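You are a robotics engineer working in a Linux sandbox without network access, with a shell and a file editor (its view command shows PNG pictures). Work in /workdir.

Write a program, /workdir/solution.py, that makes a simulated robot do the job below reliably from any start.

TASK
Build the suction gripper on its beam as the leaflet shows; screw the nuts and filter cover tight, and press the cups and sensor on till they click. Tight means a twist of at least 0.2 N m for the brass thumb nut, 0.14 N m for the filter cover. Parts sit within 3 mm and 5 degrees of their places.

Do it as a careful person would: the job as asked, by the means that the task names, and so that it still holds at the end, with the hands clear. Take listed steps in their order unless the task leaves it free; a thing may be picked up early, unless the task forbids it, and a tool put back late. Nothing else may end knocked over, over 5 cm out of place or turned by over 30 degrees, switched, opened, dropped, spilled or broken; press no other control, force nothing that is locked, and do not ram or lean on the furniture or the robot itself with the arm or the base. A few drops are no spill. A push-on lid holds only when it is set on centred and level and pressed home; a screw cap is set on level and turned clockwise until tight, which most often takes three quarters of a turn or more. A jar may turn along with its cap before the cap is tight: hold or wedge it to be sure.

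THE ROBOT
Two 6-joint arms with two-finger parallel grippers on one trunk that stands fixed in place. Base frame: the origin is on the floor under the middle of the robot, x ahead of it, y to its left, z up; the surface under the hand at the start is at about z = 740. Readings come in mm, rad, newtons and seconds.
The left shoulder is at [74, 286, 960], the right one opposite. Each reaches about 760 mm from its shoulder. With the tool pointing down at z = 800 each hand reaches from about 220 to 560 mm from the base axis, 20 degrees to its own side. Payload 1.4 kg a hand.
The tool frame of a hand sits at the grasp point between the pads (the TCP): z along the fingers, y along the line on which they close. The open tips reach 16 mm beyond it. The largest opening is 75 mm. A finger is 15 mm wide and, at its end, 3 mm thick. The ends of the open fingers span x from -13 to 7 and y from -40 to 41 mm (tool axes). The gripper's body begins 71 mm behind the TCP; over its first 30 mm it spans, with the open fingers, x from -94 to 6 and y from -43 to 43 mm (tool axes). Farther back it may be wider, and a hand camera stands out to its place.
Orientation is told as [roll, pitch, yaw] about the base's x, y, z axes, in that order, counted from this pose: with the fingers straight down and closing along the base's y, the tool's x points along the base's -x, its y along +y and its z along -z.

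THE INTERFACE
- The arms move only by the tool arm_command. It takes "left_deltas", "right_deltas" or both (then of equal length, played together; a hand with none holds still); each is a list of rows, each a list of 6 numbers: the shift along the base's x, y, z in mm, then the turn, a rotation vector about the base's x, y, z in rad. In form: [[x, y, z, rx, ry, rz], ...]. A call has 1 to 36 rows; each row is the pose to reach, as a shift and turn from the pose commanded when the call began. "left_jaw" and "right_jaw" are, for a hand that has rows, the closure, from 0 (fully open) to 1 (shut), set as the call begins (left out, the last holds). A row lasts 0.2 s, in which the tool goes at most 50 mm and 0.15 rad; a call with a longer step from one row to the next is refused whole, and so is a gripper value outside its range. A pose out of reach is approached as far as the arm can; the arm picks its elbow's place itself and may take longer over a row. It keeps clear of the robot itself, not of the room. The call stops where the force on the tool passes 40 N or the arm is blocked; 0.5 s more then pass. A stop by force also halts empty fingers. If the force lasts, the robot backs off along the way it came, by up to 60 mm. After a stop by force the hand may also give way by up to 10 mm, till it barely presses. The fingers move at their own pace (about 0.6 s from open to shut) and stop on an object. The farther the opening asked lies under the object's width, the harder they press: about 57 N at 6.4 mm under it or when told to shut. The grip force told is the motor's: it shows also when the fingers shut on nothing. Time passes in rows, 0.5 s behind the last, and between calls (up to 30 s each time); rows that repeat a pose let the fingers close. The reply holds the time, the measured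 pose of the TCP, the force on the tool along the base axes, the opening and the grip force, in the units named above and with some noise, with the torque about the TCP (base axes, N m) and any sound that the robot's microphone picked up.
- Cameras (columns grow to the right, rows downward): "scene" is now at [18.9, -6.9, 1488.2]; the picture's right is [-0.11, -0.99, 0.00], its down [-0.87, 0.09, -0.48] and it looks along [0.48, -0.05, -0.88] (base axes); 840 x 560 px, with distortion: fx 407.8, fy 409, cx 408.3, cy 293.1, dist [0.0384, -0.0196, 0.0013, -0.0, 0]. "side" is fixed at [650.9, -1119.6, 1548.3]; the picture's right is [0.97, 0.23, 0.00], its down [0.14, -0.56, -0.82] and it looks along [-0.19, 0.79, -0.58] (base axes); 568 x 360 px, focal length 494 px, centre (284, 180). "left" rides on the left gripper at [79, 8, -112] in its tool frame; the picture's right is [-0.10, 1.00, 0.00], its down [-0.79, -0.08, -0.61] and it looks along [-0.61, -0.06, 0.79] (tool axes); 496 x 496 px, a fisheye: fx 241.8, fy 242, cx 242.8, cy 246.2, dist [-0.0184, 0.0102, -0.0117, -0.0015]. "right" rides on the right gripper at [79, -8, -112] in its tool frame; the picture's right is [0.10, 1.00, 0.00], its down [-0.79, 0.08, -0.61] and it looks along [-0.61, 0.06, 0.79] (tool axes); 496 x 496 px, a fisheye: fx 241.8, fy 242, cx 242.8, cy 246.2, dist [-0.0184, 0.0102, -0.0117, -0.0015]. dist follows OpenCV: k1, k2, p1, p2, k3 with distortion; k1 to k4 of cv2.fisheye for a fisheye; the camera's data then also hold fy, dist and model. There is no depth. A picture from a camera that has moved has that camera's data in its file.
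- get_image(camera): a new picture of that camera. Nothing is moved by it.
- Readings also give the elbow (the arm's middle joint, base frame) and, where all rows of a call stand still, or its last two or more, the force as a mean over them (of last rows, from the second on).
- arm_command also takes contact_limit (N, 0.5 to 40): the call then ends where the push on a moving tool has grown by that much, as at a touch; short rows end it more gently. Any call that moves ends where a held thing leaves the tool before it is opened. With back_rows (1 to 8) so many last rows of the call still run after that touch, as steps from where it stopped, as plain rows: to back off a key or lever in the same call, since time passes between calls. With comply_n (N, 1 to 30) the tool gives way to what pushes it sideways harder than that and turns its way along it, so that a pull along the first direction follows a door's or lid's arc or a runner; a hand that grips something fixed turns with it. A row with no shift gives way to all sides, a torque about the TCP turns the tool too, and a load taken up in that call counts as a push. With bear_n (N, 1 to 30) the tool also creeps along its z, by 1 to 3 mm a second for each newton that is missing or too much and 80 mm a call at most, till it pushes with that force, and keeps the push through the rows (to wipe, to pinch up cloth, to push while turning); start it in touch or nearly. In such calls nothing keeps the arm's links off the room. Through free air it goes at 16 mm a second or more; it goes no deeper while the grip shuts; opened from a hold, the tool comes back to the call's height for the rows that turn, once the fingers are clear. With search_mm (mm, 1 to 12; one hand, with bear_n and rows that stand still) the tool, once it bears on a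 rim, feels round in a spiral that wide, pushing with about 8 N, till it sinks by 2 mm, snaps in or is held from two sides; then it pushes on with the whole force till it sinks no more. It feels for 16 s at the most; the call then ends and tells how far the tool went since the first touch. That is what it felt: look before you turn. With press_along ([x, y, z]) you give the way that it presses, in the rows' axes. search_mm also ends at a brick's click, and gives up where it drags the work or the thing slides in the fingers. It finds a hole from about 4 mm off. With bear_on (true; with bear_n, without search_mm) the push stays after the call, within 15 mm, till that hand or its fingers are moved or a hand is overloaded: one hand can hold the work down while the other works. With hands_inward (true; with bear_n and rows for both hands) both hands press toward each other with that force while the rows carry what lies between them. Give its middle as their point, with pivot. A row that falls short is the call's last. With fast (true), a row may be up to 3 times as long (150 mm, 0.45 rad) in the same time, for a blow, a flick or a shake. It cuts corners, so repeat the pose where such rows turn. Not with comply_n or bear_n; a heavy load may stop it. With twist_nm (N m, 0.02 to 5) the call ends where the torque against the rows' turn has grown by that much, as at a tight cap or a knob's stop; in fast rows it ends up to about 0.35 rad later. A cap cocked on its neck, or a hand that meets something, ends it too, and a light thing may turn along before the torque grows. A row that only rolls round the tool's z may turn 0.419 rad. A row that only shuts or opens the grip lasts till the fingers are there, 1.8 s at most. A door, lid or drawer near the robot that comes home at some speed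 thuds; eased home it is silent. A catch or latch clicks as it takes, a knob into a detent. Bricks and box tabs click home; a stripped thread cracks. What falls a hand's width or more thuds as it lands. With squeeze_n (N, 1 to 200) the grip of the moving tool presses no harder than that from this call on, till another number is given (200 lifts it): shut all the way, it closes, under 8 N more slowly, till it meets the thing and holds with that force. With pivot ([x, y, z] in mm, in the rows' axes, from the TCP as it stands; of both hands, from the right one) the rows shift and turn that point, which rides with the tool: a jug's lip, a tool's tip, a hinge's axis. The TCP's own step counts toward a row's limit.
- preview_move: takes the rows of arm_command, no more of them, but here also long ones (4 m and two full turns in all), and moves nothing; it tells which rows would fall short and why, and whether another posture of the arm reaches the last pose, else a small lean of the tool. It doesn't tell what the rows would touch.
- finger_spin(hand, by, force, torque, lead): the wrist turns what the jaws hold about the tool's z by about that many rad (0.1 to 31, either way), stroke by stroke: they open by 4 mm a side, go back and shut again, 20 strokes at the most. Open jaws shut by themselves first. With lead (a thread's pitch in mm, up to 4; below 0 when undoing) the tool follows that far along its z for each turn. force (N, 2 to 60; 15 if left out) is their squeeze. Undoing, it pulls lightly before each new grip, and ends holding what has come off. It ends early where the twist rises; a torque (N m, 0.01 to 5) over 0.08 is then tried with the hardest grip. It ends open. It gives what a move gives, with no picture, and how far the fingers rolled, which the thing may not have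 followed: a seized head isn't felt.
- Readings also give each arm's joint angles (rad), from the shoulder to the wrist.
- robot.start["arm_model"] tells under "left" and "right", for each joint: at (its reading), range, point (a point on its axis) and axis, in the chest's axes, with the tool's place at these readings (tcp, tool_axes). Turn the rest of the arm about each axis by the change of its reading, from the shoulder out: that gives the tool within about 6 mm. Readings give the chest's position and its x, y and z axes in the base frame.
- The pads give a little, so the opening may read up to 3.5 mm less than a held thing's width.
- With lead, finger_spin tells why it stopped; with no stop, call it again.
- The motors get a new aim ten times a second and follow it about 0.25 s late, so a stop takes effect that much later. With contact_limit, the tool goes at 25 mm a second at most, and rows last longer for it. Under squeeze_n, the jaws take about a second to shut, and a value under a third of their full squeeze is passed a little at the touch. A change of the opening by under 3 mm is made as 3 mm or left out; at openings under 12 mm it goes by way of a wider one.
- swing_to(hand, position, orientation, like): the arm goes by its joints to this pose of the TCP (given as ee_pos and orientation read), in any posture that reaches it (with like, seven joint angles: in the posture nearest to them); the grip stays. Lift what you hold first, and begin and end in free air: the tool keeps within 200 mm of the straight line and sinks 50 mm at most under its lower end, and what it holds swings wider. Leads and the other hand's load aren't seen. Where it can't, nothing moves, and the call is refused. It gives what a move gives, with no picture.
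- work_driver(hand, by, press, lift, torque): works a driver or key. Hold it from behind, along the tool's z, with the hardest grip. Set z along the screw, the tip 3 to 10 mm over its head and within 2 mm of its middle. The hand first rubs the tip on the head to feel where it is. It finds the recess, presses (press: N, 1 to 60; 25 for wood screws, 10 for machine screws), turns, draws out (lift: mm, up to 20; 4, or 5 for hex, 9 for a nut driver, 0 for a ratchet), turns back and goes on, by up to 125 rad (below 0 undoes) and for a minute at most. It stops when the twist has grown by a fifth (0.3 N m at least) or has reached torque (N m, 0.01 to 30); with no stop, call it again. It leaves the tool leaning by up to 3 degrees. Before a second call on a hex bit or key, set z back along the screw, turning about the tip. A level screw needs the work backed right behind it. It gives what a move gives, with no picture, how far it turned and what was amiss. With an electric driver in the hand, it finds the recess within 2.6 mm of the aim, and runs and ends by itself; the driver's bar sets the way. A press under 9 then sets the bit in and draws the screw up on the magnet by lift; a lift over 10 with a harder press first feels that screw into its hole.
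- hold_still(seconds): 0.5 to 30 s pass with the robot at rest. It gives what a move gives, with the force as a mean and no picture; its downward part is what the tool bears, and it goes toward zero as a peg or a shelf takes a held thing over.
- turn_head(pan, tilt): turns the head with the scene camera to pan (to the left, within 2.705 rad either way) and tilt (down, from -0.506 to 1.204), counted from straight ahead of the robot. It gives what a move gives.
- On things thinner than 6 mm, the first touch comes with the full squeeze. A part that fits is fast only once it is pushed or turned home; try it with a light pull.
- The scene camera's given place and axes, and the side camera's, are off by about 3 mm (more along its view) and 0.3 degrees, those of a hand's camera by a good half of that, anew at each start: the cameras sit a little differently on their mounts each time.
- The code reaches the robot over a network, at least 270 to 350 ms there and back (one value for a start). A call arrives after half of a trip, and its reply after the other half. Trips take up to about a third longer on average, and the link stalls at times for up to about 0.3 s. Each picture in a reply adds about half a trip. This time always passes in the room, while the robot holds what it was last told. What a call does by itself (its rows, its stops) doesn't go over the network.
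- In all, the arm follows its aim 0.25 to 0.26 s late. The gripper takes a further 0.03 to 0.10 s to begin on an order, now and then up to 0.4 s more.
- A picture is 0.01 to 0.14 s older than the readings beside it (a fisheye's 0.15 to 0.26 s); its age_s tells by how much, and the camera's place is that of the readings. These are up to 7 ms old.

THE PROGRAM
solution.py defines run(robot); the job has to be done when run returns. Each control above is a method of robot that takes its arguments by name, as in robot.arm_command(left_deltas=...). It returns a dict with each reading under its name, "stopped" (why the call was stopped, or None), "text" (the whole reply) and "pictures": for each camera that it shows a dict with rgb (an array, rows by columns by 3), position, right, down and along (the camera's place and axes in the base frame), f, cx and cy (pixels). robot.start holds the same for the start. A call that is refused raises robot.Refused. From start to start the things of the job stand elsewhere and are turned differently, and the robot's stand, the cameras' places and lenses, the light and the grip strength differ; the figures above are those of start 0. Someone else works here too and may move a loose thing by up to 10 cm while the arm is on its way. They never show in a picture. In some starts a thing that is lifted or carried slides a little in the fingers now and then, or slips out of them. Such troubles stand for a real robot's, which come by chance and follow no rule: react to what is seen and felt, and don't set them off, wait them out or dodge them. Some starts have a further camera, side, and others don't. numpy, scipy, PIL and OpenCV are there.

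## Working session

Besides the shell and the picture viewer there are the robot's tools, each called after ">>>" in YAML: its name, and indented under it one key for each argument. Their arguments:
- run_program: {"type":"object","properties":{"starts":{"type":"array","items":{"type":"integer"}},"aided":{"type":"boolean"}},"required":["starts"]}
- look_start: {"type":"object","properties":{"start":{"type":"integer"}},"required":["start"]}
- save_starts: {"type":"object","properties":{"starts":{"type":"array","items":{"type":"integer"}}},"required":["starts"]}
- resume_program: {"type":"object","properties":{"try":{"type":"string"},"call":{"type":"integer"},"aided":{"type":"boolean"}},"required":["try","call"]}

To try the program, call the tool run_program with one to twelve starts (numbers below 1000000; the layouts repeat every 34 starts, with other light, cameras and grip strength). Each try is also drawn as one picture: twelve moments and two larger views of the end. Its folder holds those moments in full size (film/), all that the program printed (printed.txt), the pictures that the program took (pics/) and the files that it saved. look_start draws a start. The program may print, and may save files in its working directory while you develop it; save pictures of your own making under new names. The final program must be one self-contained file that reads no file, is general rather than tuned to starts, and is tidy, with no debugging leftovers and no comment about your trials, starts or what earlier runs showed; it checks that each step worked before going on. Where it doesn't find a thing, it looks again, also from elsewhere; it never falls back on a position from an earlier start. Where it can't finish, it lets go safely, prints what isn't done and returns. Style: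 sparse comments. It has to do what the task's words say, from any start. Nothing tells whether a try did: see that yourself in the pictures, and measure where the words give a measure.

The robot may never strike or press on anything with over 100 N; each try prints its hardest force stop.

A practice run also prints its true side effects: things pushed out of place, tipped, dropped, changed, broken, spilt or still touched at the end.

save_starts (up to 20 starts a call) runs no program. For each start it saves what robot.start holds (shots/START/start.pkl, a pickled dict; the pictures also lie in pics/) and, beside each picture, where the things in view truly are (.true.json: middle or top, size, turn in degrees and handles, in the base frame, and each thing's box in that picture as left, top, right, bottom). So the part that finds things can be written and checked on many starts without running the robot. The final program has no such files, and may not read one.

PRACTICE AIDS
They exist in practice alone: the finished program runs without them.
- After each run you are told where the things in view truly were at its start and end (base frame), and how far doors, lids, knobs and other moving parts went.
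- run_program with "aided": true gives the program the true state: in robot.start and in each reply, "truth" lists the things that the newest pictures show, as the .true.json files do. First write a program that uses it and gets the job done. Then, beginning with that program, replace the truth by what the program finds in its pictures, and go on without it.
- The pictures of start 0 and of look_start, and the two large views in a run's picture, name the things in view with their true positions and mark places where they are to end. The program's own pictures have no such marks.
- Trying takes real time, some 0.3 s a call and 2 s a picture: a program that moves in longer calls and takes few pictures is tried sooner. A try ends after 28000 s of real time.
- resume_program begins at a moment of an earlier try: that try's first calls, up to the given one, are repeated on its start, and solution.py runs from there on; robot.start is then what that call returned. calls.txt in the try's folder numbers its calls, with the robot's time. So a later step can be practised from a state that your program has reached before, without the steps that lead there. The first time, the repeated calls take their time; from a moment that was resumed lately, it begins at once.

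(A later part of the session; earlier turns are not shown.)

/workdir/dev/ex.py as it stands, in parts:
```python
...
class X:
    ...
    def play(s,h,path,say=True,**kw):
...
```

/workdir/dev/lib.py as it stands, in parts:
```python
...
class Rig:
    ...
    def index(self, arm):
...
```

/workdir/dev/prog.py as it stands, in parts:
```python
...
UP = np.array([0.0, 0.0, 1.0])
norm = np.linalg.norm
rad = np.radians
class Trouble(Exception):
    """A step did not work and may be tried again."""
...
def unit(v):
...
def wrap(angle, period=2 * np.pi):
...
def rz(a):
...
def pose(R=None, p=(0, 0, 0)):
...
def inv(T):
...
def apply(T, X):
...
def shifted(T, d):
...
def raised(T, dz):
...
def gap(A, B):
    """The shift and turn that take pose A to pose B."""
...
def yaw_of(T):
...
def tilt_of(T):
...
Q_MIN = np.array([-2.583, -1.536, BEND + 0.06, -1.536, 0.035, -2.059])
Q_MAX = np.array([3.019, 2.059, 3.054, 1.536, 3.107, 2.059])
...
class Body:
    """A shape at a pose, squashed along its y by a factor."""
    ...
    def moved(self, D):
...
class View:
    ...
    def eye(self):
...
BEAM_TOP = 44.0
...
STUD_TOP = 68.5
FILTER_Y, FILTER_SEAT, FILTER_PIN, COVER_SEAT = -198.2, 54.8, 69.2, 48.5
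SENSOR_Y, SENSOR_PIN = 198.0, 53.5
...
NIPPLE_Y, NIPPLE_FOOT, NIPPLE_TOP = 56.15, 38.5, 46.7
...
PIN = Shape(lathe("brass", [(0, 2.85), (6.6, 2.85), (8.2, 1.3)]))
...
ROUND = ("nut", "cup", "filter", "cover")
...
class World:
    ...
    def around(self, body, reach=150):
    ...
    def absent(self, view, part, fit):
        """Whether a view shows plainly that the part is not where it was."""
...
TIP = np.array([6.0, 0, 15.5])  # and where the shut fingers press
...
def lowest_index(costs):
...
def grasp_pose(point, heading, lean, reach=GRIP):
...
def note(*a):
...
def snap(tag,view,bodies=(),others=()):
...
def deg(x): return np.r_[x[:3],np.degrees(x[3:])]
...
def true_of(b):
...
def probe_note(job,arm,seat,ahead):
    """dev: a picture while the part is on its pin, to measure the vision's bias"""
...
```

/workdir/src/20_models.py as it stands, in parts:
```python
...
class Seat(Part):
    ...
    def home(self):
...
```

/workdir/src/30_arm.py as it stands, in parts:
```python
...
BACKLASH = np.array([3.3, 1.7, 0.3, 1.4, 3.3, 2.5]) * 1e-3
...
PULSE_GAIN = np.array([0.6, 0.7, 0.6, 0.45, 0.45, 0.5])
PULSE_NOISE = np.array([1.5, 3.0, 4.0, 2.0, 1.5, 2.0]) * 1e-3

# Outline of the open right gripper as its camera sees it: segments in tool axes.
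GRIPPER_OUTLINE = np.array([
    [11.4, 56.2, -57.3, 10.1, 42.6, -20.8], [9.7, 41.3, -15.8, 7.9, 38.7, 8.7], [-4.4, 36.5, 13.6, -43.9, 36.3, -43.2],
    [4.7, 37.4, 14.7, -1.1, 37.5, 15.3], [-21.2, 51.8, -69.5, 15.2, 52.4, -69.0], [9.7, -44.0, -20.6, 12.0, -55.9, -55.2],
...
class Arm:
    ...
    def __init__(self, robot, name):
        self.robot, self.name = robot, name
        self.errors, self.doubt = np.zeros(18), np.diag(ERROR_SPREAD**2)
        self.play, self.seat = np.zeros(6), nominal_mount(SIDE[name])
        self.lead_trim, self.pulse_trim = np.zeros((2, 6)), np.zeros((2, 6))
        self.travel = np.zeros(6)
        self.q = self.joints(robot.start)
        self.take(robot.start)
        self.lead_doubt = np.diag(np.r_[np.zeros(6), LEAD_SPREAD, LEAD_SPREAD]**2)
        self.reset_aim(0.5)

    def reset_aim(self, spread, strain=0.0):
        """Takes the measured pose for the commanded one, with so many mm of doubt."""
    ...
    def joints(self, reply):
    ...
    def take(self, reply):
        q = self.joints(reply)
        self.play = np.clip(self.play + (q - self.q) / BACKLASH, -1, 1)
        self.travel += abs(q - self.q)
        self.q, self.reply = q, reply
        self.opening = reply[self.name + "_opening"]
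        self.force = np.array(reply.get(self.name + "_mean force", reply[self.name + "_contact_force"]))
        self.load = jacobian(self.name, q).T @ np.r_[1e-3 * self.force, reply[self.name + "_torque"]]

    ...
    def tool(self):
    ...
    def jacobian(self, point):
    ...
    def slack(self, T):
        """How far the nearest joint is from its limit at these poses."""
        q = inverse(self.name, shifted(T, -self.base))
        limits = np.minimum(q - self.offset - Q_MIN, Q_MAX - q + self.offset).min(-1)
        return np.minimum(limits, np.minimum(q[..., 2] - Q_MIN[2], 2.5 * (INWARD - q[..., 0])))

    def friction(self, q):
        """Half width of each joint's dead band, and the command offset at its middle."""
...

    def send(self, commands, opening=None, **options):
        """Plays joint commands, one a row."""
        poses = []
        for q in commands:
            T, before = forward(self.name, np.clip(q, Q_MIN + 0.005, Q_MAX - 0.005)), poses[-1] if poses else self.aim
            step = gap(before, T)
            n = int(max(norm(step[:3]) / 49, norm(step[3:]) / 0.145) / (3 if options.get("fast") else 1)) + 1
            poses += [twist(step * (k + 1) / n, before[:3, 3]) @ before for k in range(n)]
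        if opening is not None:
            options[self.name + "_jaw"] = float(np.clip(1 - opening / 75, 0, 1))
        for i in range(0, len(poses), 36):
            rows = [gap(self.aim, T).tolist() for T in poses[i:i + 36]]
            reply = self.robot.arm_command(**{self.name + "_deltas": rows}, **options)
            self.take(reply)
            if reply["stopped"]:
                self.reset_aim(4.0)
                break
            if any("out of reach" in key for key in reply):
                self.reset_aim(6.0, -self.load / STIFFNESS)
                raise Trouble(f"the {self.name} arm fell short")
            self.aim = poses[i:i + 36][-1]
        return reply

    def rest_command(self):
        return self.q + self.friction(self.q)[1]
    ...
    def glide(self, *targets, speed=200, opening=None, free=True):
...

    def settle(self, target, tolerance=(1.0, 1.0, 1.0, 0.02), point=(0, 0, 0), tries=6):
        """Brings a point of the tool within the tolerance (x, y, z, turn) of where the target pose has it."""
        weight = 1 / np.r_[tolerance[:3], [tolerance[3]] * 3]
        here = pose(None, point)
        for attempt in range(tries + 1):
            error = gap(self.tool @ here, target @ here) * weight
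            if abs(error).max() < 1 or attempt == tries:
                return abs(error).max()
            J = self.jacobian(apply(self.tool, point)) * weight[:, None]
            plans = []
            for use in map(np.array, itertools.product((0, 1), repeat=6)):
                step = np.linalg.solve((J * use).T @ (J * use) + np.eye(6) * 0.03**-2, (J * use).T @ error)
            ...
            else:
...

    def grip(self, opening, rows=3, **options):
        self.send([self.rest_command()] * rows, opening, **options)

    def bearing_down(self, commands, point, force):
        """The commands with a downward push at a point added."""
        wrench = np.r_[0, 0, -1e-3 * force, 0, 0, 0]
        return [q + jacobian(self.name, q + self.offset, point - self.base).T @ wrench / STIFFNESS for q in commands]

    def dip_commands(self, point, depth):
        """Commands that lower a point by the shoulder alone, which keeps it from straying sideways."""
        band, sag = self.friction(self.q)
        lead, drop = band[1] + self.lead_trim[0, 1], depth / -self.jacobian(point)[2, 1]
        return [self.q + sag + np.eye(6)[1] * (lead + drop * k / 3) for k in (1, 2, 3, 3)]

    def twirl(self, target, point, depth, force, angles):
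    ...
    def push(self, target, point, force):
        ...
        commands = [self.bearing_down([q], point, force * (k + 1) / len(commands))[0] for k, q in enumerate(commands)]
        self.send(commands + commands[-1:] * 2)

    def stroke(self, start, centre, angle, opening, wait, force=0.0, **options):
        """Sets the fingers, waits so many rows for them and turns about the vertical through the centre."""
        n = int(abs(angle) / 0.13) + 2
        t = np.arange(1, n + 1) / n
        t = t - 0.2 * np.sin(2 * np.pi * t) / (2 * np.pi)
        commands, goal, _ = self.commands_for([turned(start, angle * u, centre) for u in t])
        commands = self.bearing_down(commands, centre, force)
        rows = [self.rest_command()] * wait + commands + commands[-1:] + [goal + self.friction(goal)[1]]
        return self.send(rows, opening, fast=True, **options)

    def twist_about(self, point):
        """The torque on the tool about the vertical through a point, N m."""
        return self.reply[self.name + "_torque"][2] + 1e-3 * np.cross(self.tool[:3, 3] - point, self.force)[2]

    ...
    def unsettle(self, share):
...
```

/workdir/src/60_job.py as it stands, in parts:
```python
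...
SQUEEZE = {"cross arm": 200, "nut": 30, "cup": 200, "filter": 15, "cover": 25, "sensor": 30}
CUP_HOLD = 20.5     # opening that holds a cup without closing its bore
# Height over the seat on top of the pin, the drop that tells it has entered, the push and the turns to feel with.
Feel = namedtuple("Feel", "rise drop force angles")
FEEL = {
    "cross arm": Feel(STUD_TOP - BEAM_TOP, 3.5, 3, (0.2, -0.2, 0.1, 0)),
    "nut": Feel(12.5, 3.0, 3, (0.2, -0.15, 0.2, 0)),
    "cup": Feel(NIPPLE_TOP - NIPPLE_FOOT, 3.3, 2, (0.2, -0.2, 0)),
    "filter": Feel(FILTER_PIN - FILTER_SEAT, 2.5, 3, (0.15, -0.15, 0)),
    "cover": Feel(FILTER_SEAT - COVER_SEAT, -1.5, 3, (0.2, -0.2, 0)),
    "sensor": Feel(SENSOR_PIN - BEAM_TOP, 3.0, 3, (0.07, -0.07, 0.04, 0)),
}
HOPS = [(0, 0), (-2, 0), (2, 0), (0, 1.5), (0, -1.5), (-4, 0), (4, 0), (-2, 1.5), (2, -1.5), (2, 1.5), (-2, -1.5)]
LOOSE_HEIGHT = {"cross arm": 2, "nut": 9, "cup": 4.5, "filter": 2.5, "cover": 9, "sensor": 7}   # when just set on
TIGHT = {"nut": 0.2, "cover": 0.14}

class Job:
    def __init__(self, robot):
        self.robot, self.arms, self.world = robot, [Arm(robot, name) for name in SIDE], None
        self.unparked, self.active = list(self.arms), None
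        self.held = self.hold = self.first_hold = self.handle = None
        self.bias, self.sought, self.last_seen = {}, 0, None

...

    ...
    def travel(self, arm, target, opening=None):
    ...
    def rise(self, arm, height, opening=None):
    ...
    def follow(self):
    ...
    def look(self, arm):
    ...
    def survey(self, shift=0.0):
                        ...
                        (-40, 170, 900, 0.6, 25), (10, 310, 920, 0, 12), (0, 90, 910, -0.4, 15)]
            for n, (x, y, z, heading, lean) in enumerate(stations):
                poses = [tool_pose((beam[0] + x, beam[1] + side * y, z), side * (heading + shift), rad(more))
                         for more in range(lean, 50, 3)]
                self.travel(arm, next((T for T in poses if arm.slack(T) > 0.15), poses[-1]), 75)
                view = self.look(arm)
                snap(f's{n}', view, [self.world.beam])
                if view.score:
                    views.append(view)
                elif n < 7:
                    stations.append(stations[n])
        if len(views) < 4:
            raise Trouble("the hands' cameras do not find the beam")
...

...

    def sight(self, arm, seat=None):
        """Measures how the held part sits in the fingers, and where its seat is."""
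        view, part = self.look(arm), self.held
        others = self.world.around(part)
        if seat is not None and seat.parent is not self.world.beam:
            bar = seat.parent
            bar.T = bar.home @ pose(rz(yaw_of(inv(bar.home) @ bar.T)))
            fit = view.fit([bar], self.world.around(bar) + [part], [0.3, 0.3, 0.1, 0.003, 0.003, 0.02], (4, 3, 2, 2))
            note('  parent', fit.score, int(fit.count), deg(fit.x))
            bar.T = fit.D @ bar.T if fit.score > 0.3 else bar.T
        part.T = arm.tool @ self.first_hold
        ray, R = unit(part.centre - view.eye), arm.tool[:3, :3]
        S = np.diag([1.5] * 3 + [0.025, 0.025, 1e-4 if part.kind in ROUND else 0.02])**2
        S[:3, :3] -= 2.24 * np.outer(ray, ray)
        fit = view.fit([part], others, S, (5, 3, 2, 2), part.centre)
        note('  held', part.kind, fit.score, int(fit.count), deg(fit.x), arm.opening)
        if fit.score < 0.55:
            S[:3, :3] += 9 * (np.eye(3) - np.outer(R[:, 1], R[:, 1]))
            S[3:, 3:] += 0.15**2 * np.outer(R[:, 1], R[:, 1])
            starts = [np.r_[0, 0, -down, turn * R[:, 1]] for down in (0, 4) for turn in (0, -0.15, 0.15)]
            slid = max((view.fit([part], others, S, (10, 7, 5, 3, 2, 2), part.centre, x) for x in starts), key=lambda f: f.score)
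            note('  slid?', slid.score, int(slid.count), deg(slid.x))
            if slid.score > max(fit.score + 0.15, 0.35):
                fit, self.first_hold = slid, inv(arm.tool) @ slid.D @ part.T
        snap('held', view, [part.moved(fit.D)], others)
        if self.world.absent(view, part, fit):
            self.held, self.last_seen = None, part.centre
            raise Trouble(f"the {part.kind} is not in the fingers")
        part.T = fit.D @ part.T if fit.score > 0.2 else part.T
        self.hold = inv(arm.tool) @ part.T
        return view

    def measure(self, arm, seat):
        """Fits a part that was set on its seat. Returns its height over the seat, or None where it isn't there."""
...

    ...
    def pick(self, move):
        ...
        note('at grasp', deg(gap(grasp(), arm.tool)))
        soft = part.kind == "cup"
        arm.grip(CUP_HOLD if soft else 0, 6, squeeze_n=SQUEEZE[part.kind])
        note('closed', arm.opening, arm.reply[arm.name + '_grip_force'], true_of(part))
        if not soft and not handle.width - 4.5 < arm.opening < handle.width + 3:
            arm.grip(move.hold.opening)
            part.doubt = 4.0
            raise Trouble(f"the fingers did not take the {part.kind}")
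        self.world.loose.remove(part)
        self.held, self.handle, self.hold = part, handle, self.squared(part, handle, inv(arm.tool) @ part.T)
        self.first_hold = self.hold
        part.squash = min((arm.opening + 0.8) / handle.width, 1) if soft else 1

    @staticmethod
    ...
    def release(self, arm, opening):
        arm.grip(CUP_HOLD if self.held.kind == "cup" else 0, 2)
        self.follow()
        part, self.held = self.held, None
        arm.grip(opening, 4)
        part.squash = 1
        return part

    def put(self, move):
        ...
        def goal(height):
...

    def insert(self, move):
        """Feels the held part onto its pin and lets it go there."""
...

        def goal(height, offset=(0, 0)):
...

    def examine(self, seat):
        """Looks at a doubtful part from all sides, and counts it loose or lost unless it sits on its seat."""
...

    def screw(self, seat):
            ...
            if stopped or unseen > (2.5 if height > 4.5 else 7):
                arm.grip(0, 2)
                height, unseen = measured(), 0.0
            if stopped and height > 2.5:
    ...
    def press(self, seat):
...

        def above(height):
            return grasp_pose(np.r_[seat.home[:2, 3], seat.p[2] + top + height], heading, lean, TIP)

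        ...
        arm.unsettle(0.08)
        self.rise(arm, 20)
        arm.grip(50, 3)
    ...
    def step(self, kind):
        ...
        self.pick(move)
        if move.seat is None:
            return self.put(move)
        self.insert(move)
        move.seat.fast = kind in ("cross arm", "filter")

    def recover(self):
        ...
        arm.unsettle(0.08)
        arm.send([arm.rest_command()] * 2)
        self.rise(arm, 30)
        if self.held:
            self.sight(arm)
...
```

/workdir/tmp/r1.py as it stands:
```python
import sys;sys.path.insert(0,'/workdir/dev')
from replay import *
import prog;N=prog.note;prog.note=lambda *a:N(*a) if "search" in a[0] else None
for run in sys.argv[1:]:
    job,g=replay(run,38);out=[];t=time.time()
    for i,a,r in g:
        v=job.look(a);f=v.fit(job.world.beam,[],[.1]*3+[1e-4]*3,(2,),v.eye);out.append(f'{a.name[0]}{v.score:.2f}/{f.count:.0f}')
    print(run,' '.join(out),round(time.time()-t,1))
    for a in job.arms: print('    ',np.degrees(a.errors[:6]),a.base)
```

```bash
cd /workdir; python3 - <<'EOF'
import re
p='src/30_arm.py'; s=open(p).read()
def rep(a,b,cnt=1):
    global s
    assert s.count(a)>=1,a
    s=s.replace(a,b)
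rep('''        self.travel = np.zeros(6)
        self.q = self.joints(robot.start)''','''        self.travel, self.snaps, self.slip, self.barred = np.zeros(6), 0, None, []
        self.q = self.joints(robot.start)''')
rep('''        self.q, self.reply = q, reply
''','''        self.q, self.reply = q, reply
        self.snaps += any(sound in str(reply.get("heard")) for sound in ("snap", "click"))
''')
rep('''        limits = np.minimum(q - self.offset - Q_MIN, Q_MAX - q + self.offset).min(-1)
''','''        limits = np.minimum(q - self.offset - Q_MIN, Q_MAX - q + self.offset).min(-1)
        for barred in self.barred:
            limits = np.minimum(limits, norm(q - self.offset - barred, axis=-1))
''')
rep('''    def send(self, commands, opening=None, **options):
        """Plays joint commands, one a row."""''','''    def send(self, commands, opening=None, resumes=2, **options):
        """Plays joint commands, one a row. A stop for a slip in the fingers is noted, and the move goes on."""''')
rep('''                self.reset_aim(4.0)
                break
            if any("out of reach" in key for key in reply):
''','''                self.reset_aim(4.0)
                if "left the tool" in reply["stopped"] and resumes:
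                    self.slip = self.tool[:3, 3]
                    nearest = norm(np.array(commands) - self.q, axis=1).argmin()
                    return self.send(commands[nearest:], None, resumes - 1, **options)
                break
            if any("out of reach" in key for key in reply):
                self.barred = self.barred[-3:] + [self.q]
''')
rep('''    def settle(self, target, tolerance=(1.0, 1.0, 1.0, 0.02), point=(0, 0, 0), tries=6):
        """Brings a point of the tool within the tolerance (x, y, z, turn) of where the target pose has it."""
        weight = 1 / np.r_[tolerance[:3], [tolerance[3]] * 3]
        here = pose(None, point)
        for attempt in range(tries + 1):
            error = gap(self.tool @ here, target @ here) * weight
            if abs(error).max() < 1 or attempt == tries:
                return abs(error).max()
            J = self.jacobian(apply(self.tool, point)) * weight[:, None]
''','''    def settle(self, target, tolerance=(1.0, 1.0, 1.0, 0.02), point=(0, 0, 0), tries=6, slant=(0, 0)):
        """Brings a point of the tool within the tolerance (x, y, z, turn) of its target, x and y counted along a slant."""
        weight = np.diag(1 / np.r_[tolerance[:3], [tolerance[3]] * 3])
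        weight[:2, 2] = -np.divide(slant, tolerance[:2])
        here = pose(None, point)
        for attempt in range(tries + 1):
            error = weight @ gap(self.tool @ here, target @ here)
            if abs(error).max() < 1 or attempt == tries:
                return abs(error).max()
            J = weight @ self.jacobian(apply(self.tool, point))
''')
rep('''    def grip(self, opening, rows=3, **options):
        self.send([self.rest_command()] * rows, opening, **options)

    def bearing_down(self, commands, point, force):
        """The commands with a downward push at a point added."""
        wrench = np.r_[0, 0, -1e-3 * force, 0, 0, 0]
''','''    def grip(self, opening, rows=3, **options):
        self.send([self.rest_command()] * rows, opening, **options)

    def relax(self):
        self.grip(None, 2)

    def bearing_down(self, commands, point, force, aside=(0, 0)):
        """The commands with a downward push at a point added."""
        wrench = 1e-3 * np.r_[aside, -force, 0, 0, 0]
''')
rep('''        lead, drop = band[1] + self.lead_trim[0, 1], depth / -self.jacobian(point)[2, 1]
        return [self.q + sag + np.eye(6)[1] * (lead + drop * k / 3) for k in (1, 2, 3, 3)]
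''','''        way, drop = np.sign(depth), depth / -self.jacobian(point)[2, 1]
        lead = way * (band[1] + self.lead_trim[int(way < 0), 1]) + BACKLASH[1] * (way - self.play[1])
        return [self.q + sag + np.eye(6)[1] * (lead + drop * k / 3) for k in (1, 2, 3, 3)]

    def slant(self, point):
        """How far a point goes along x and y for each mm that the shoulder lifts it."""
        way = self.jacobian(point)[:3, 1]
        return way[:2] / way[2]
''')
rep('''        self.send(commands + commands[-1:] * 2)

    def stroke(self, start, centre, angle, opening, wait, force=0.0, **options):''','''        self.send(commands + commands[-1:] * 2)

    def snap_down(self, point):
        """Presses down at a point ever harder, then rocks, till a snap is heard. Returns whether it was."""
        rest, before, ahead = self.rest_command(), self.snaps, rz(yaw_of(self.tool))[:2, :2]
        for force, *aside in PRESSES:
            reply = self.send(self.bearing_down([rest] * 3, point, force, ahead @ aside))
            note('  force', force, aside, (apply(self.tool, TIP) - point) @ rz(yaw_of(self.tool)), self.force @ rz(yaw_of(self.tool)))
            if self.snaps > before or reply["stopped"]:
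                break
        self.send([q for share in (0.6, 0.3, 0) for q in self.bearing_down([rest] * 2, point, share * force)])
        self.unsettle(0.08)
        return self.snaps > before

    def stroke(self, start, centre, angle, opening, wait, force=0.0, **options):''')
rep("n = int(abs(angle) / 0.13) + 2","n = int(abs(angle) / (0.17 if angle < 0 else 0.24)) + 2")
rep('''PULSE_NOISE = np.array([1.5, 3.0, 4.0, 2.0, 1.5, 2.0]) * 1e-3
''','''PULSE_NOISE = np.array([1.5, 3.0, 4.0, 2.0, 1.5, 2.0]) * 1e-3
# Newtons down, ahead and aside, in the order in which a push fit is tried.
PRESSES = [(6, 0, 0), (12, 0, 0), (17, 0, 0), (21, 0, 0), (24, 0, 0), (24, -3, 0), (24, 3, 0), (24, 0, 3), (24, 0, -3),
           (27, 0, 0), (27, -6, 0), (27, 6, 0), (30, 0, 0)]
''')
open(p,'w').write(s)

p='src/60_job.py'; s=open(p).read()
a=s.index('# Height over the seat on top'); b=s.index('LOOSE_HEIGHT =')
s=s[:a]+'''# Height over the seat on top of the pin, the drop that tells it has entered, the push and the turns to feel with.
Feel = namedtuple("Feel", "rise drop force angles")
FEEL = {
    "cross arm": Feel(STUD_TOP - BEAM_TOP, 5.0, 3, (0.2, -0.2, 0.1, 0)),
    "nut": Feel(12.5, 3.0, 3, (0.2, -0.15, 0.2, 0)),
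    "cup": Feel(NIPPLE_TOP - NIPPLE_FOOT, 2.6, 0, ()),
    "filter": Feel(FILTER_PIN - FILTER_SEAT, 2.5, 3, (0.15, -0.15, 0)),
    "cover": Feel(FILTER_SEAT - COVER_SEAT, -1.5, 3, (0.2, -0.2, 0)),
    "sensor": Feel(SENSOR_PIN - BEAM_TOP, 3.0, 3, (0.07, -0.07, 0.04, 0)),
}
'''+s[b:]
rep('''

class Job:
''','''

class Search:
    """Where a hole may lie from where it is seen, along and across the hand's heading; each miss narrows it."""

    STEP = 0.125
    OFFSETS = np.stack(np.meshgrid(np.arange(-5, 5.1, STEP), np.arange(-3, 3.1, STEP), indexing="ij"), -1)

    def __init__(self, middle, spread, reach):
        self.odds, self.reach = (1 + norm((self.OFFSETS - middle) / spread, axis=-1)**2 / 4)**-3, reach

    def aim(self):
        return self.OFFSETS[lowest_index(-cv2.GaussianBlur(self.odds, (0, 0), 0.7 * self.reach / self.STEP))]

    def miss(self, offset):
        self.odds *= 1 - 0.85 * np.exp(-(norm(self.OFFSETS - offset, axis=-1) / self.reach)**4)


class Job:
''')
rep("self.held = self.hold = self.first_hold = self.handle = None","self.held = self.hold = self.hold_doubt = self.handle = None")
a=s.index('    def sight(self'); b=s.index('    def measure(self')
s=s[:a]+'''    def sight(self, arm, seat=None):
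        """Measures how the held part sits in the fingers, and where a cup's pin is."""
        view, part = self.look(arm), self.held
        others, R, across = self.world.around(part), np.kron(np.eye(2), arm.tool[:3, :3]), arm.tool[:3, 1]
        slips = np.array([np.r_[0.7 * UP, 0, 0, 0], np.r_[0.3 * across, 0, 0, 0], np.r_[0, 0, 0, 0.012 * across]])
        S = R @ self.hold_doubt @ R.T + slips.T @ slips + np.diag([0.08] * 3 + [0.003] * 3)**2
        fit = view.fit([part], others, S, (5, 3, 3, 2), part.centre)
        note('  held', part.kind, fit.score, int(fit.count), deg(fit.x), arm.opening)
        if fit.score < 0.55:
            wide = S + np.diag([1.5] * 3 + [0.02] * 3)**2 + (slips.T * [20, 1, 200]) @ slips
            starts = [np.r_[0, 0, dz, turn * across] for dz in (0, -4, 4) for turn in (0, -0.15, 0.15)]
            slid = max((view.fit([part], others, wide, (10, 7, 5, 3, 3, 2), part.centre, x) for x in starts), key=lambda f: f.score)
            note('  slid?', slid.score, int(slid.count), deg(slid.x))
            if slid.score > max(fit.score + 0.15, 0.45):
                fit, S = slid, wide
        snap('held', view, [part.moved(fit.D)], others)
        if self.world.absent(view, part, fit):
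            self.held, self.last_seen = None, part.centre if arm.slip is None else arm.slip
            raise Trouble(f"the {part.kind} is not in the fingers")
        if fit.score > 0.25:
            part.T, S = fit.D @ part.T, np.linalg.inv(np.linalg.inv(S) + fit.info)
        self.hold, self.hold_doubt, arm.slip = inv(arm.tool) @ part.T, R.T @ S @ R, None
        if seat is not None and seat.kind == "cup":
            pin, ray = Body(PIN, pose(None, seat.home[:3, 3])), unit(seat.home[:3, 3] - view.eye)
            pin_fit = max((view.fit([pin], [part], [1.0] * 3 + [1e-4] * 3, (4, 3, 3), start=np.r_[side * across, 0, 0, 0])
                           for side in (0, -1.5, 1.5)), key=lambda f: f.score)
            note('  pin', pin_fit.score, int(pin_fit.count), pin_fit.x[:3] @ rz(yaw_of(arm.tool)))
            shift = pin_fit.x[:3] - ray * (ray @ pin_fit.x[:3])
            seat.T = shifted(seat.home, shift * (pin_fit.score > 0.55 and pin_fit.count > 8))

'''+s[b:]
rep('''        soft = part.kind == "cup"
        arm.grip(CUP_HOLD if soft else 0, 6, squeeze_n=SQUEEZE[part.kind])
''','''        soft = part.kind == "cup"
        arm.grip(CUP_HOLD if soft else 0, 6, squeeze_n=SQUEEZE[part.kind])
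        for _ in range(3):
            if soft and abs(arm.opening - CUP_HOLD + 0.2) > 0.45:
                arm.grip(CUP_HOLD + 7)
                arm.grip(CUP_HOLD, 5)
''')
rep('''        self.first_hold = self.hold
        part.squash = min((arm.opening + 0.8) / handle.width, 1) if soft else 1
''','''        self.hold_doubt, arm.slip = np.diag([1.4, 0.8, 1.2, 0.02, 0.025, 0.02])**2, None
''')
rep('''        arm.grip(CUP_HOLD if self.held.kind == "cup" else 0, 2)
        self.follow()
        part, self.held = self.held, None
        arm.grip(opening, 4)
        part.squash = 1
        return part
''','''        arm.relax()
        self.follow()
        self.held = None
        arm.grip(opening, 4)
''')
a=s.index('    def insert(self'); b=s.index('    def examine(self')
s=s[:a]+'''    def goal(self, move, height, offset=(0, 0)):
        """The tool's pose that has the held part over its seat, offset along and across the heading."""
        seat, grip = move.seat, inv(self.hold)
        if seat.kind in ROUND:
            S = pose(rz(move.end_heading - yaw_of(grip)), seat.p)
        else:
            S = min((seat.T @ pose(rz(turn)) for turn in (0, np.pi)), key=lambda S: abs(wrap(yaw_of(S @ grip) - move.end_heading)))
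        return shifted(S @ grip, rz(move.end_heading) @ [*offset, height])

    @property
    def foot(self):
        return apply(self.active.tool, self.hold[:3, 3])

    def standing(self, move):
        """The held part's foot from its seat: along the heading, across it and up."""
        return (self.foot - move.seat.p) @ rz(move.end_heading)

    def tap(self, move, offset):
        """Lowers a cup on its pin by the shoulder alone. Returns where it came down, or None if it went on."""
        arm, feel = move.hold.arm, FEEL["cup"]
        slant = arm.slant(self.foot)
        stray = slant @ rz(move.end_heading)[:2, :2]
        for _ in range(3):
            hover = self.goal(move, feel.rise + 2.5, offset + 3 * stray)
            arm.settle(hover, (0.25, 0.25, 1.2, 0.025), self.hold[:3, 3], 5, slant)
            self.sight(arm, move.seat)
            *over, height = self.standing(move)
            tried = over - stray * (height - feel.rise + 0.5)
            if norm(tried - offset) < 0.4:
                break
        note('hover', offset, tried, self.standing(move), np.degrees(self.held.T[:3, 2] @ rz(move.end_heading))[:2], true_of(self.held))
        arm.send(arm.dip_commands(self.foot, height - feel.rise + 5.5))
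        note('dipped', self.standing(move), arm.force @ rz(move.end_heading))
        self.sight(arm, move.seat)
        *over, height = self.standing(move)
        note('TAP', offset, tried, self.standing(move), np.degrees(self.held.T[:3, 2] @ rz(move.end_heading))[:2], true_of(self.held))
        if height < feel.rise - feel.drop and norm(over) < 3:
            return None
        self.lift_off(move)
        return tried

    def lift_off(self, move):
        arm = move.hold.arm
        for _ in range(3):
            short = FEEL[move.seat.kind].rise + 2.5 - self.standing(move)[2]
            if short > 1:
                arm.send(arm.dip_commands(self.foot, -short))
        arm.relax()

    def twirl(self, move, offset):
        """Works the held part onto its pin. Returns where it came down, or None if it went on."""
        arm, kind, feel = move.hold.arm, move.seat.kind, FEEL[move.seat.kind]
        arm.glide(self.goal(move, feel.rise + 3.2, offset), speed=40)
        for again in (True, False):
            arm.settle(self.goal(move, feel.rise + 1.8, offset + [0.4, 0]), (0.4, 0.35, 0.8, 0.02), self.hold[:3, 3], 5)
            if again:
                self.sight(arm)
        note('hover', offset, self.standing(move), np.degrees(self.held.T[:3, 2] @ rz(move.end_heading))[:2], true_of(self.held))
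        arm.twirl(self.goal(move, feel.rise, offset), self.foot, 2.3, feel.force, feel.angles)
        note('twirl', kind, self.standing(move), arm.force @ rz(move.end_heading), arm.opening)
        entered = self.standing(move)[2] < feel.rise - feel.drop
        if entered and kind in ("cross arm", "filter", "sensor"):
            for height, force in ((9, 4), (0, 4), (0, 7), (0, 12))[kind != "cross arm":]:
                if force < 10 or self.standing(move)[2] > LOOSE_HEIGHT[kind]:
                    arm.push(self.goal(move, height), self.foot, force)
                note('push', self.standing(move), arm.force @ rz(move.end_heading))
            entered = self.standing(move)[2] < LOOSE_HEIGHT[kind] + 1.5
        if entered:
            return None
        self.rise(arm, max(feel.rise + 4 - self.standing(move)[2], 4))
        return offset

    def insert(self, move):
        """Feels the held part onto its pin and lets it go there."""
        arm, seat, kind = move.hold.arm, move.seat, move.seat.kind
        seat.T, snaps, clear = seat.home, arm.snaps, 29 if kind == "cover" else FEEL[kind].rise
        self.travel(arm, self.goal(move, clear + 14))
        self.sight(arm, seat)
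        if kind in ("cover", "cup"):
            arm.glide(self.goal(move, clear + 4.5, (0.8, 0)), speed=40)
            self.sight(arm, seat)
        if kind == "cover":
            arm.settle(self.goal(move, clear + 3), (0.8, 0.8, 1.5, 0.02), self.hold[:3, 3])
        bias = self.bias.setdefault((arm.name, kind), np.array([0.6 * (kind != "cup"), 0]))
        search = Search(bias, (0.9, 0.35), 0.6) if kind == "cup" else Search(bias, (1.6, 0.8), 1.4)
        for _ in range(14 if kind == "cup" else 10):
            offset = search.aim()
            missed = self.tap(move, offset) if kind == "cup" else self.twirl(move, offset)
            if missed is None:
                break
            search.miss(missed)
        else:
            raise Trouble(f"the {kind} does not find its pin")
        bias += 0.4 * (offset - bias)
        probe_note(self, move)
        clicked = kind == "sensor" and (arm.snaps > snaps or arm.snap_down(self.foot))
        self.release(arm, self.handle.width + 12)
        seat.T, seat.filled = raised(seat.home, {"nut": 6, "cover": 6, "cup": 1.5, "sensor": 3 * (not clicked)}.get(kind, 0)), True
        self.rise(arm, 32)
        height = self.measure(arm, seat)
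        if height is None or height > LOOSE_HEIGHT[kind] or tilt_of(seat.T) > (0.06 if kind == "cross arm" else 0.2):
            self.examine(seat)
        if clicked or kind in ("cross arm", "filter"):
            seat.T, seat.fast = seat.home, True

'''+s[b:]
rep('''                arm.grip(0, 2)
                height, unseen''','''                arm.relax()
                height, unseen''')
rep('''                arm.grip(0, 2)
                if seat.fast:''','''                arm.relax()
                if seat.fast:''')
a=s.index('        def above(height):'); b=s.index('        self.rise(arm, 20)')
s=s[:a]+'''        ahead = np.interp(lean, rad([0, 10, 30, 50]), [-4, -3.5, -1.5, 2]) if seat.kind == "cup" else 0

        def above(height):
            point = np.r_[seat.home[:2, 3], seat.p[2] + top + height] + rz(heading)[:, 0] * ahead
            return grasp_pose(point, heading, lean, TIP)

        self.travel(arm, above(18))
        arm.grip(0, 4, squeeze_n=10)
        self.look(arm)
        arm.glide(above(3), speed=40)
        arm.settle(above(2), (0.8, 0.6, 1, 0.03), TIP)
        note('above', (apply(arm.tool, TIP) - seat.home[:3, 3]) @ rz(heading), seat.p[2] - seat.home[2, 3])
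        arm.send(arm.dip_commands(apply(arm.tool, TIP), 3))
        note('touch', (apply(arm.tool, TIP) - seat.home[:3, 3]) @ rz(heading))
        seat.fast = arm.snap_down(apply(arm.tool, TIP))
'''+s[b:]
rep('''        if move.seat is None:
            return self.put(move)
        self.insert(move)
        move.seat.fast = kind in ("cross arm", "filter")
''','''        return self.put(move) if move.seat is None else self.insert(move)
''')
rep('''        arm.send([arm.rest_command()] * 2)
        self.rise(arm, 30)
''','''        arm.relax()
        try:
            self.rise(arm, 30)
        except Trouble:
            self.last_seen, self.held = arm.tool[:3, 3], None
            arm.grip(min(arm.opening + 12, 75))
            self.rise(arm, 30)
''')
rep('''                if view.score:
                    views.append(view)
                elif n < 7:
                    stations.append(stations[n])
''','''                view = view if view.score else self.look(arm)
                if view.score:
                    views.append(view)
''')
rep('''            for n, (x, y, z, heading, lean) in enumerate(stations):''','''            for x, y, z, heading, lean in stations:''')
rep("snap(f's{n}', view","snap('survey', view")
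rep("if arm.slack(T) > 0.15), poses[-1])","if arm.slack(T) > 0.3), max(poses, key=arm.slack))")
open(p,'w').write(s)
EOF
grep -n "squash" src/*.py | cut -c1-140; cat dev/mock.py | head -60
```

```text
src/10_vision.py:118:    """A shape at a pose, squashed along its y by a factor."""
src/10_vision.py:120:    squash = 1.0
src/10_vision.py:122:    def __init__(self, shape, T, squash=1.0):
src/10_vision.py:123:        self.shape, self.T, self.squash = shape, T, squash
src/10_vision.py:134:        P, G = self.shape.edges(apply(inv(self.T), eye) / [1, self.squash, 1])
src/10_vision.py:135:        frame = self.T * [1, self.squash, 1, 1]
src/10_vision.py:139:        return Body(self.shape, D @ self.T, self.squash)
src/10_vision.py:155:        scale = [1, body.squash, 1]
"""Offline stand-in: perfect tracking up to a dead band, drawn pictures, no contact."""
import sys,os,json,glob,pickle;sys.path.insert(0,'/workdir/dev')
import prog;from prog import *
NAMES={'blue cross arm':'cross arm','white filter element':'filter','brass thumb nut':'nut','red suction cup':'cup'}
def truth(s):
    T={}
    for f in glob.glob(f'/workdir/shots/{s}/pics/*.true.json'):
        for t in json.load(open(f))['things']: T[(t['name'],tuple(t['centre']))]=t
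    return list(T.values())
class Mock:
    class Refused(Exception): pass
    def __init__(s,n):
        s.start=pickle.load(open(f'/workdir/shots/{n}/start.pkl','rb'));s.start['truth']=truth(n);s.t=0
        s.q={h:np.delete(s.start[h+'_joint angles'],2) for h in SIDE};s.aim={h:forward(h,s.q[h]) for h in SIDE};s.open={h:75 for h in SIDE}
        s.bodies=[Body(BEAM,pose(None,[*pickle.load(open('/workdir/tmp/beams.pkl','rb'))[n][:2,3],740]))]+[Body(SHAPES[NAMES[t['name']]],pose(rz(rad(t['yaw'])),[*t['centre'][:2],t['foot_top_z'][0]])) for t in s.start['truth']]
        if os.path.exists(f'/workdir/tmp/world{n}.pkl'):
            w=pickle.load(open(f'/workdir/tmp/world{n}.pkl','rb'));s.bodies=[w.beam]+w.plates+[Body(LEAFLET,b.T) for b in w.leaflet]+w.loose;s.loose=w.loose
        s.held=None;s.turns=0
        s.seat={h:Arm(s,h).seat_camera(View(s.start['pictures'][h]))[1] for h in SIDE}
    def reply(s):
        r=dict(t=s.t,stopped=None,text='')
        for h in SIDE: r.update({h+'_joint angles':np.insert(s.q[h],2,0).round(3).tolist(),h+'_opening':s.open[h],h+'_contact_force':[0,0,0],h+'_torque':[0,0,0],h+'_grip_force':0})
        return r
    def arm_command(s,**kw):
        for h in SIDE:
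            if h+'_deltas' not in kw: continue
            last=s.aim[h];assert 1<=len(kw[h+'_deltas'])<=36
            for row in kw[h+'_deltas']:
                T=twist(np.array(row),s.aim[h][:3,3])@s.aim[h];g=gap(last,T);last=T;k=3 if kw.get('fast') else 1
                if norm(g[:3])>50*k or norm(g[3:])>.15*k: raise s.Refused('step')
                band,sag=Arm.friction(type('A',(),dict(name=h)),s.q[h]);c=inverse(h,T)-sag
                s.q[h]=s.q[h]+(np.clip(s.q[h],c-band*1.55,c+band*1.55)-s.q[h])*PULSE_GAIN if k==3 else np.clip(s.q[h],c-band,c+band);s.t+=.2
            s.aim[h]=last
            T=forward(h,s.q[h]+FLEX*gravity(h,s.q[h]));extra={}
            if s.held and s.held[0]==h: s.held[1].T=T@s.held[2]
            if h+'_jaw' in kw:
                o=75*(1-kw[h+'_jaw']);s.open[h]=o
                for p in s.loose:
                    for hd in HANDLES[p.kind]:
                        if norm(apply(p.T,hd.point)-apply(T,GRIP))<7 and o<hd.width and s.open[h]==o:
                            s.open[h]=max(hd.width-1,o)
                            if not s.held and 'twist_nm' not in kw and p.p[2]<765: s.held=(h,p,inv(T)@p.T)
                            if 'twist_nm' in kw:
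                                home=796 if p.kind=='nut' else 788.5;p.T=raised(p.T,-min(1.5,p.p[2]-home))
                                if p.p[2]<home+.1: extra['stopped']='torque'
                if s.open[h]==o and s.held and o>21:
                    p=s.held[1];s.held=None
                    if p.p[2]<765:
                        R=p.T[:3,:3];k=abs(R[2]).argmax();ax=np.cross(R[:,k]*np.sign(R[2,k]),UP);R=expm(unit(ax)*np.arcsin(norm(ax)))@R;p.T=World(s.bodies[0]).resting(p.kind,R,p.centre[:2]).T
                    else: p.T=pose(rz(yaw_of(p.T)),(*p.p[:2],740+{'cross arm':34.6,'nut':62,'cup':73.6,'filter':54.8,'cover':54,'sensor':44}[p.kind]))
            if s.open[h]<1: extra['heard']='snap'
            extra[h+'_torque']=[0,0,.7]
        s.t+=.8;return {**s.reply(),**extra}
    def hold_still(s,seconds): return s.reply()
    def get_image(s,camera):
        p=dict(s.start['pictures'][camera])
        if camera in SIDE:
            C=forward(camera,s.q[camera]+FLEX*gravity(camera,s.q[camera]))@s.seat[camera];L=Lens(p)
            g=np.stack(np.meshgrid(np.arange(496),np.arange(496)),-1).reshape(-1,2)
            if not hasattr(s,'D'): s.D=L.rays(g)
```

```bash
cd /workdir; sed -n 117,174p src/10_vision.py; grep -n "squash" dev/*.py tmp/w1.py tmp/r1.py | grep -v prog.py | cut -c1-80
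```

```text
class Body:
    """A shape at a pose, squashed along its y by a factor."""

    squash = 1.0

    def __init__(self, shape, T, squash=1.0):
        self.shape, self.T, self.squash = shape, T, squash

    @property
    def p(self):
        return self.T[:3, 3]

    @property
    def centre(self):
        return apply(self.T, self.shape.centre)

    def edges(self, eye):
        P, G = self.shape.edges(apply(inv(self.T), eye) / [1, self.squash, 1])
        frame = self.T * [1, self.squash, 1, 1]
        return apply(frame, P), G @ frame[:3, :3].T

    def moved(self, D):
        return Body(self.shape, D @ self.T, self.squash)


def rays_near(solid, eye, D):
    v = solid.centre - eye
    spare = v @ v - solid.radius**2
    return np.flatnonzero(D @ v > np.sqrt(spare) - 1e-6) if spare > 0 else np.arange(len(D))


def cast(bodies, eye, D):
    """Depth and expected colour along rays, and the index of the body met (-1: table, -2: bare steel)."""
    depth = np.where(D[:, 2] < -1e-3, (TABLE_SEEN - eye[2]) / np.minimum(D[:, 2], -1e-3), 1e5)
    colour = np.tile(np.array(COLOUR["table"], float), (len(D), 1))
    who = np.full(len(D), -1)
    for i, body in enumerate(bodies):
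        R = body.T[:3, :3]
        scale = [1, body.squash, 1]
        o, local = (eye - body.p) @ R / scale, D @ R / scale
        stretch = norm(local, axis=1)
        local = local / stretch[:, None]
        near = rays_near(body.shape, o, local)
        local = local[near]
        for solid in body.shape.solids if len(near) else ():
            k = rays_near(solid, o, local)
            if len(k):
                t, N = solid.hit(o, local[k])
                t = t / stretch[near[k]]
                front = t < depth[near[k]]
                k = near[k[front]]
                depth[k], who[k] = t[front], -2 if solid.paint == "steel" else i
                shaded = solid.paint not in ("red", "mouth")    # the cups' folds make no steady edges
                colour[k] = np.outer(0.68 + 0.32 * shaded * (N[front] @ R[2]), COLOUR[solid.paint])
    return depth, colour, who


# ---------------------------------------------------------------- pictures
dev/hook.py:33:    pickle.dump((view,[b.T for b in bodies],[(b.shape,b.squash) f
```

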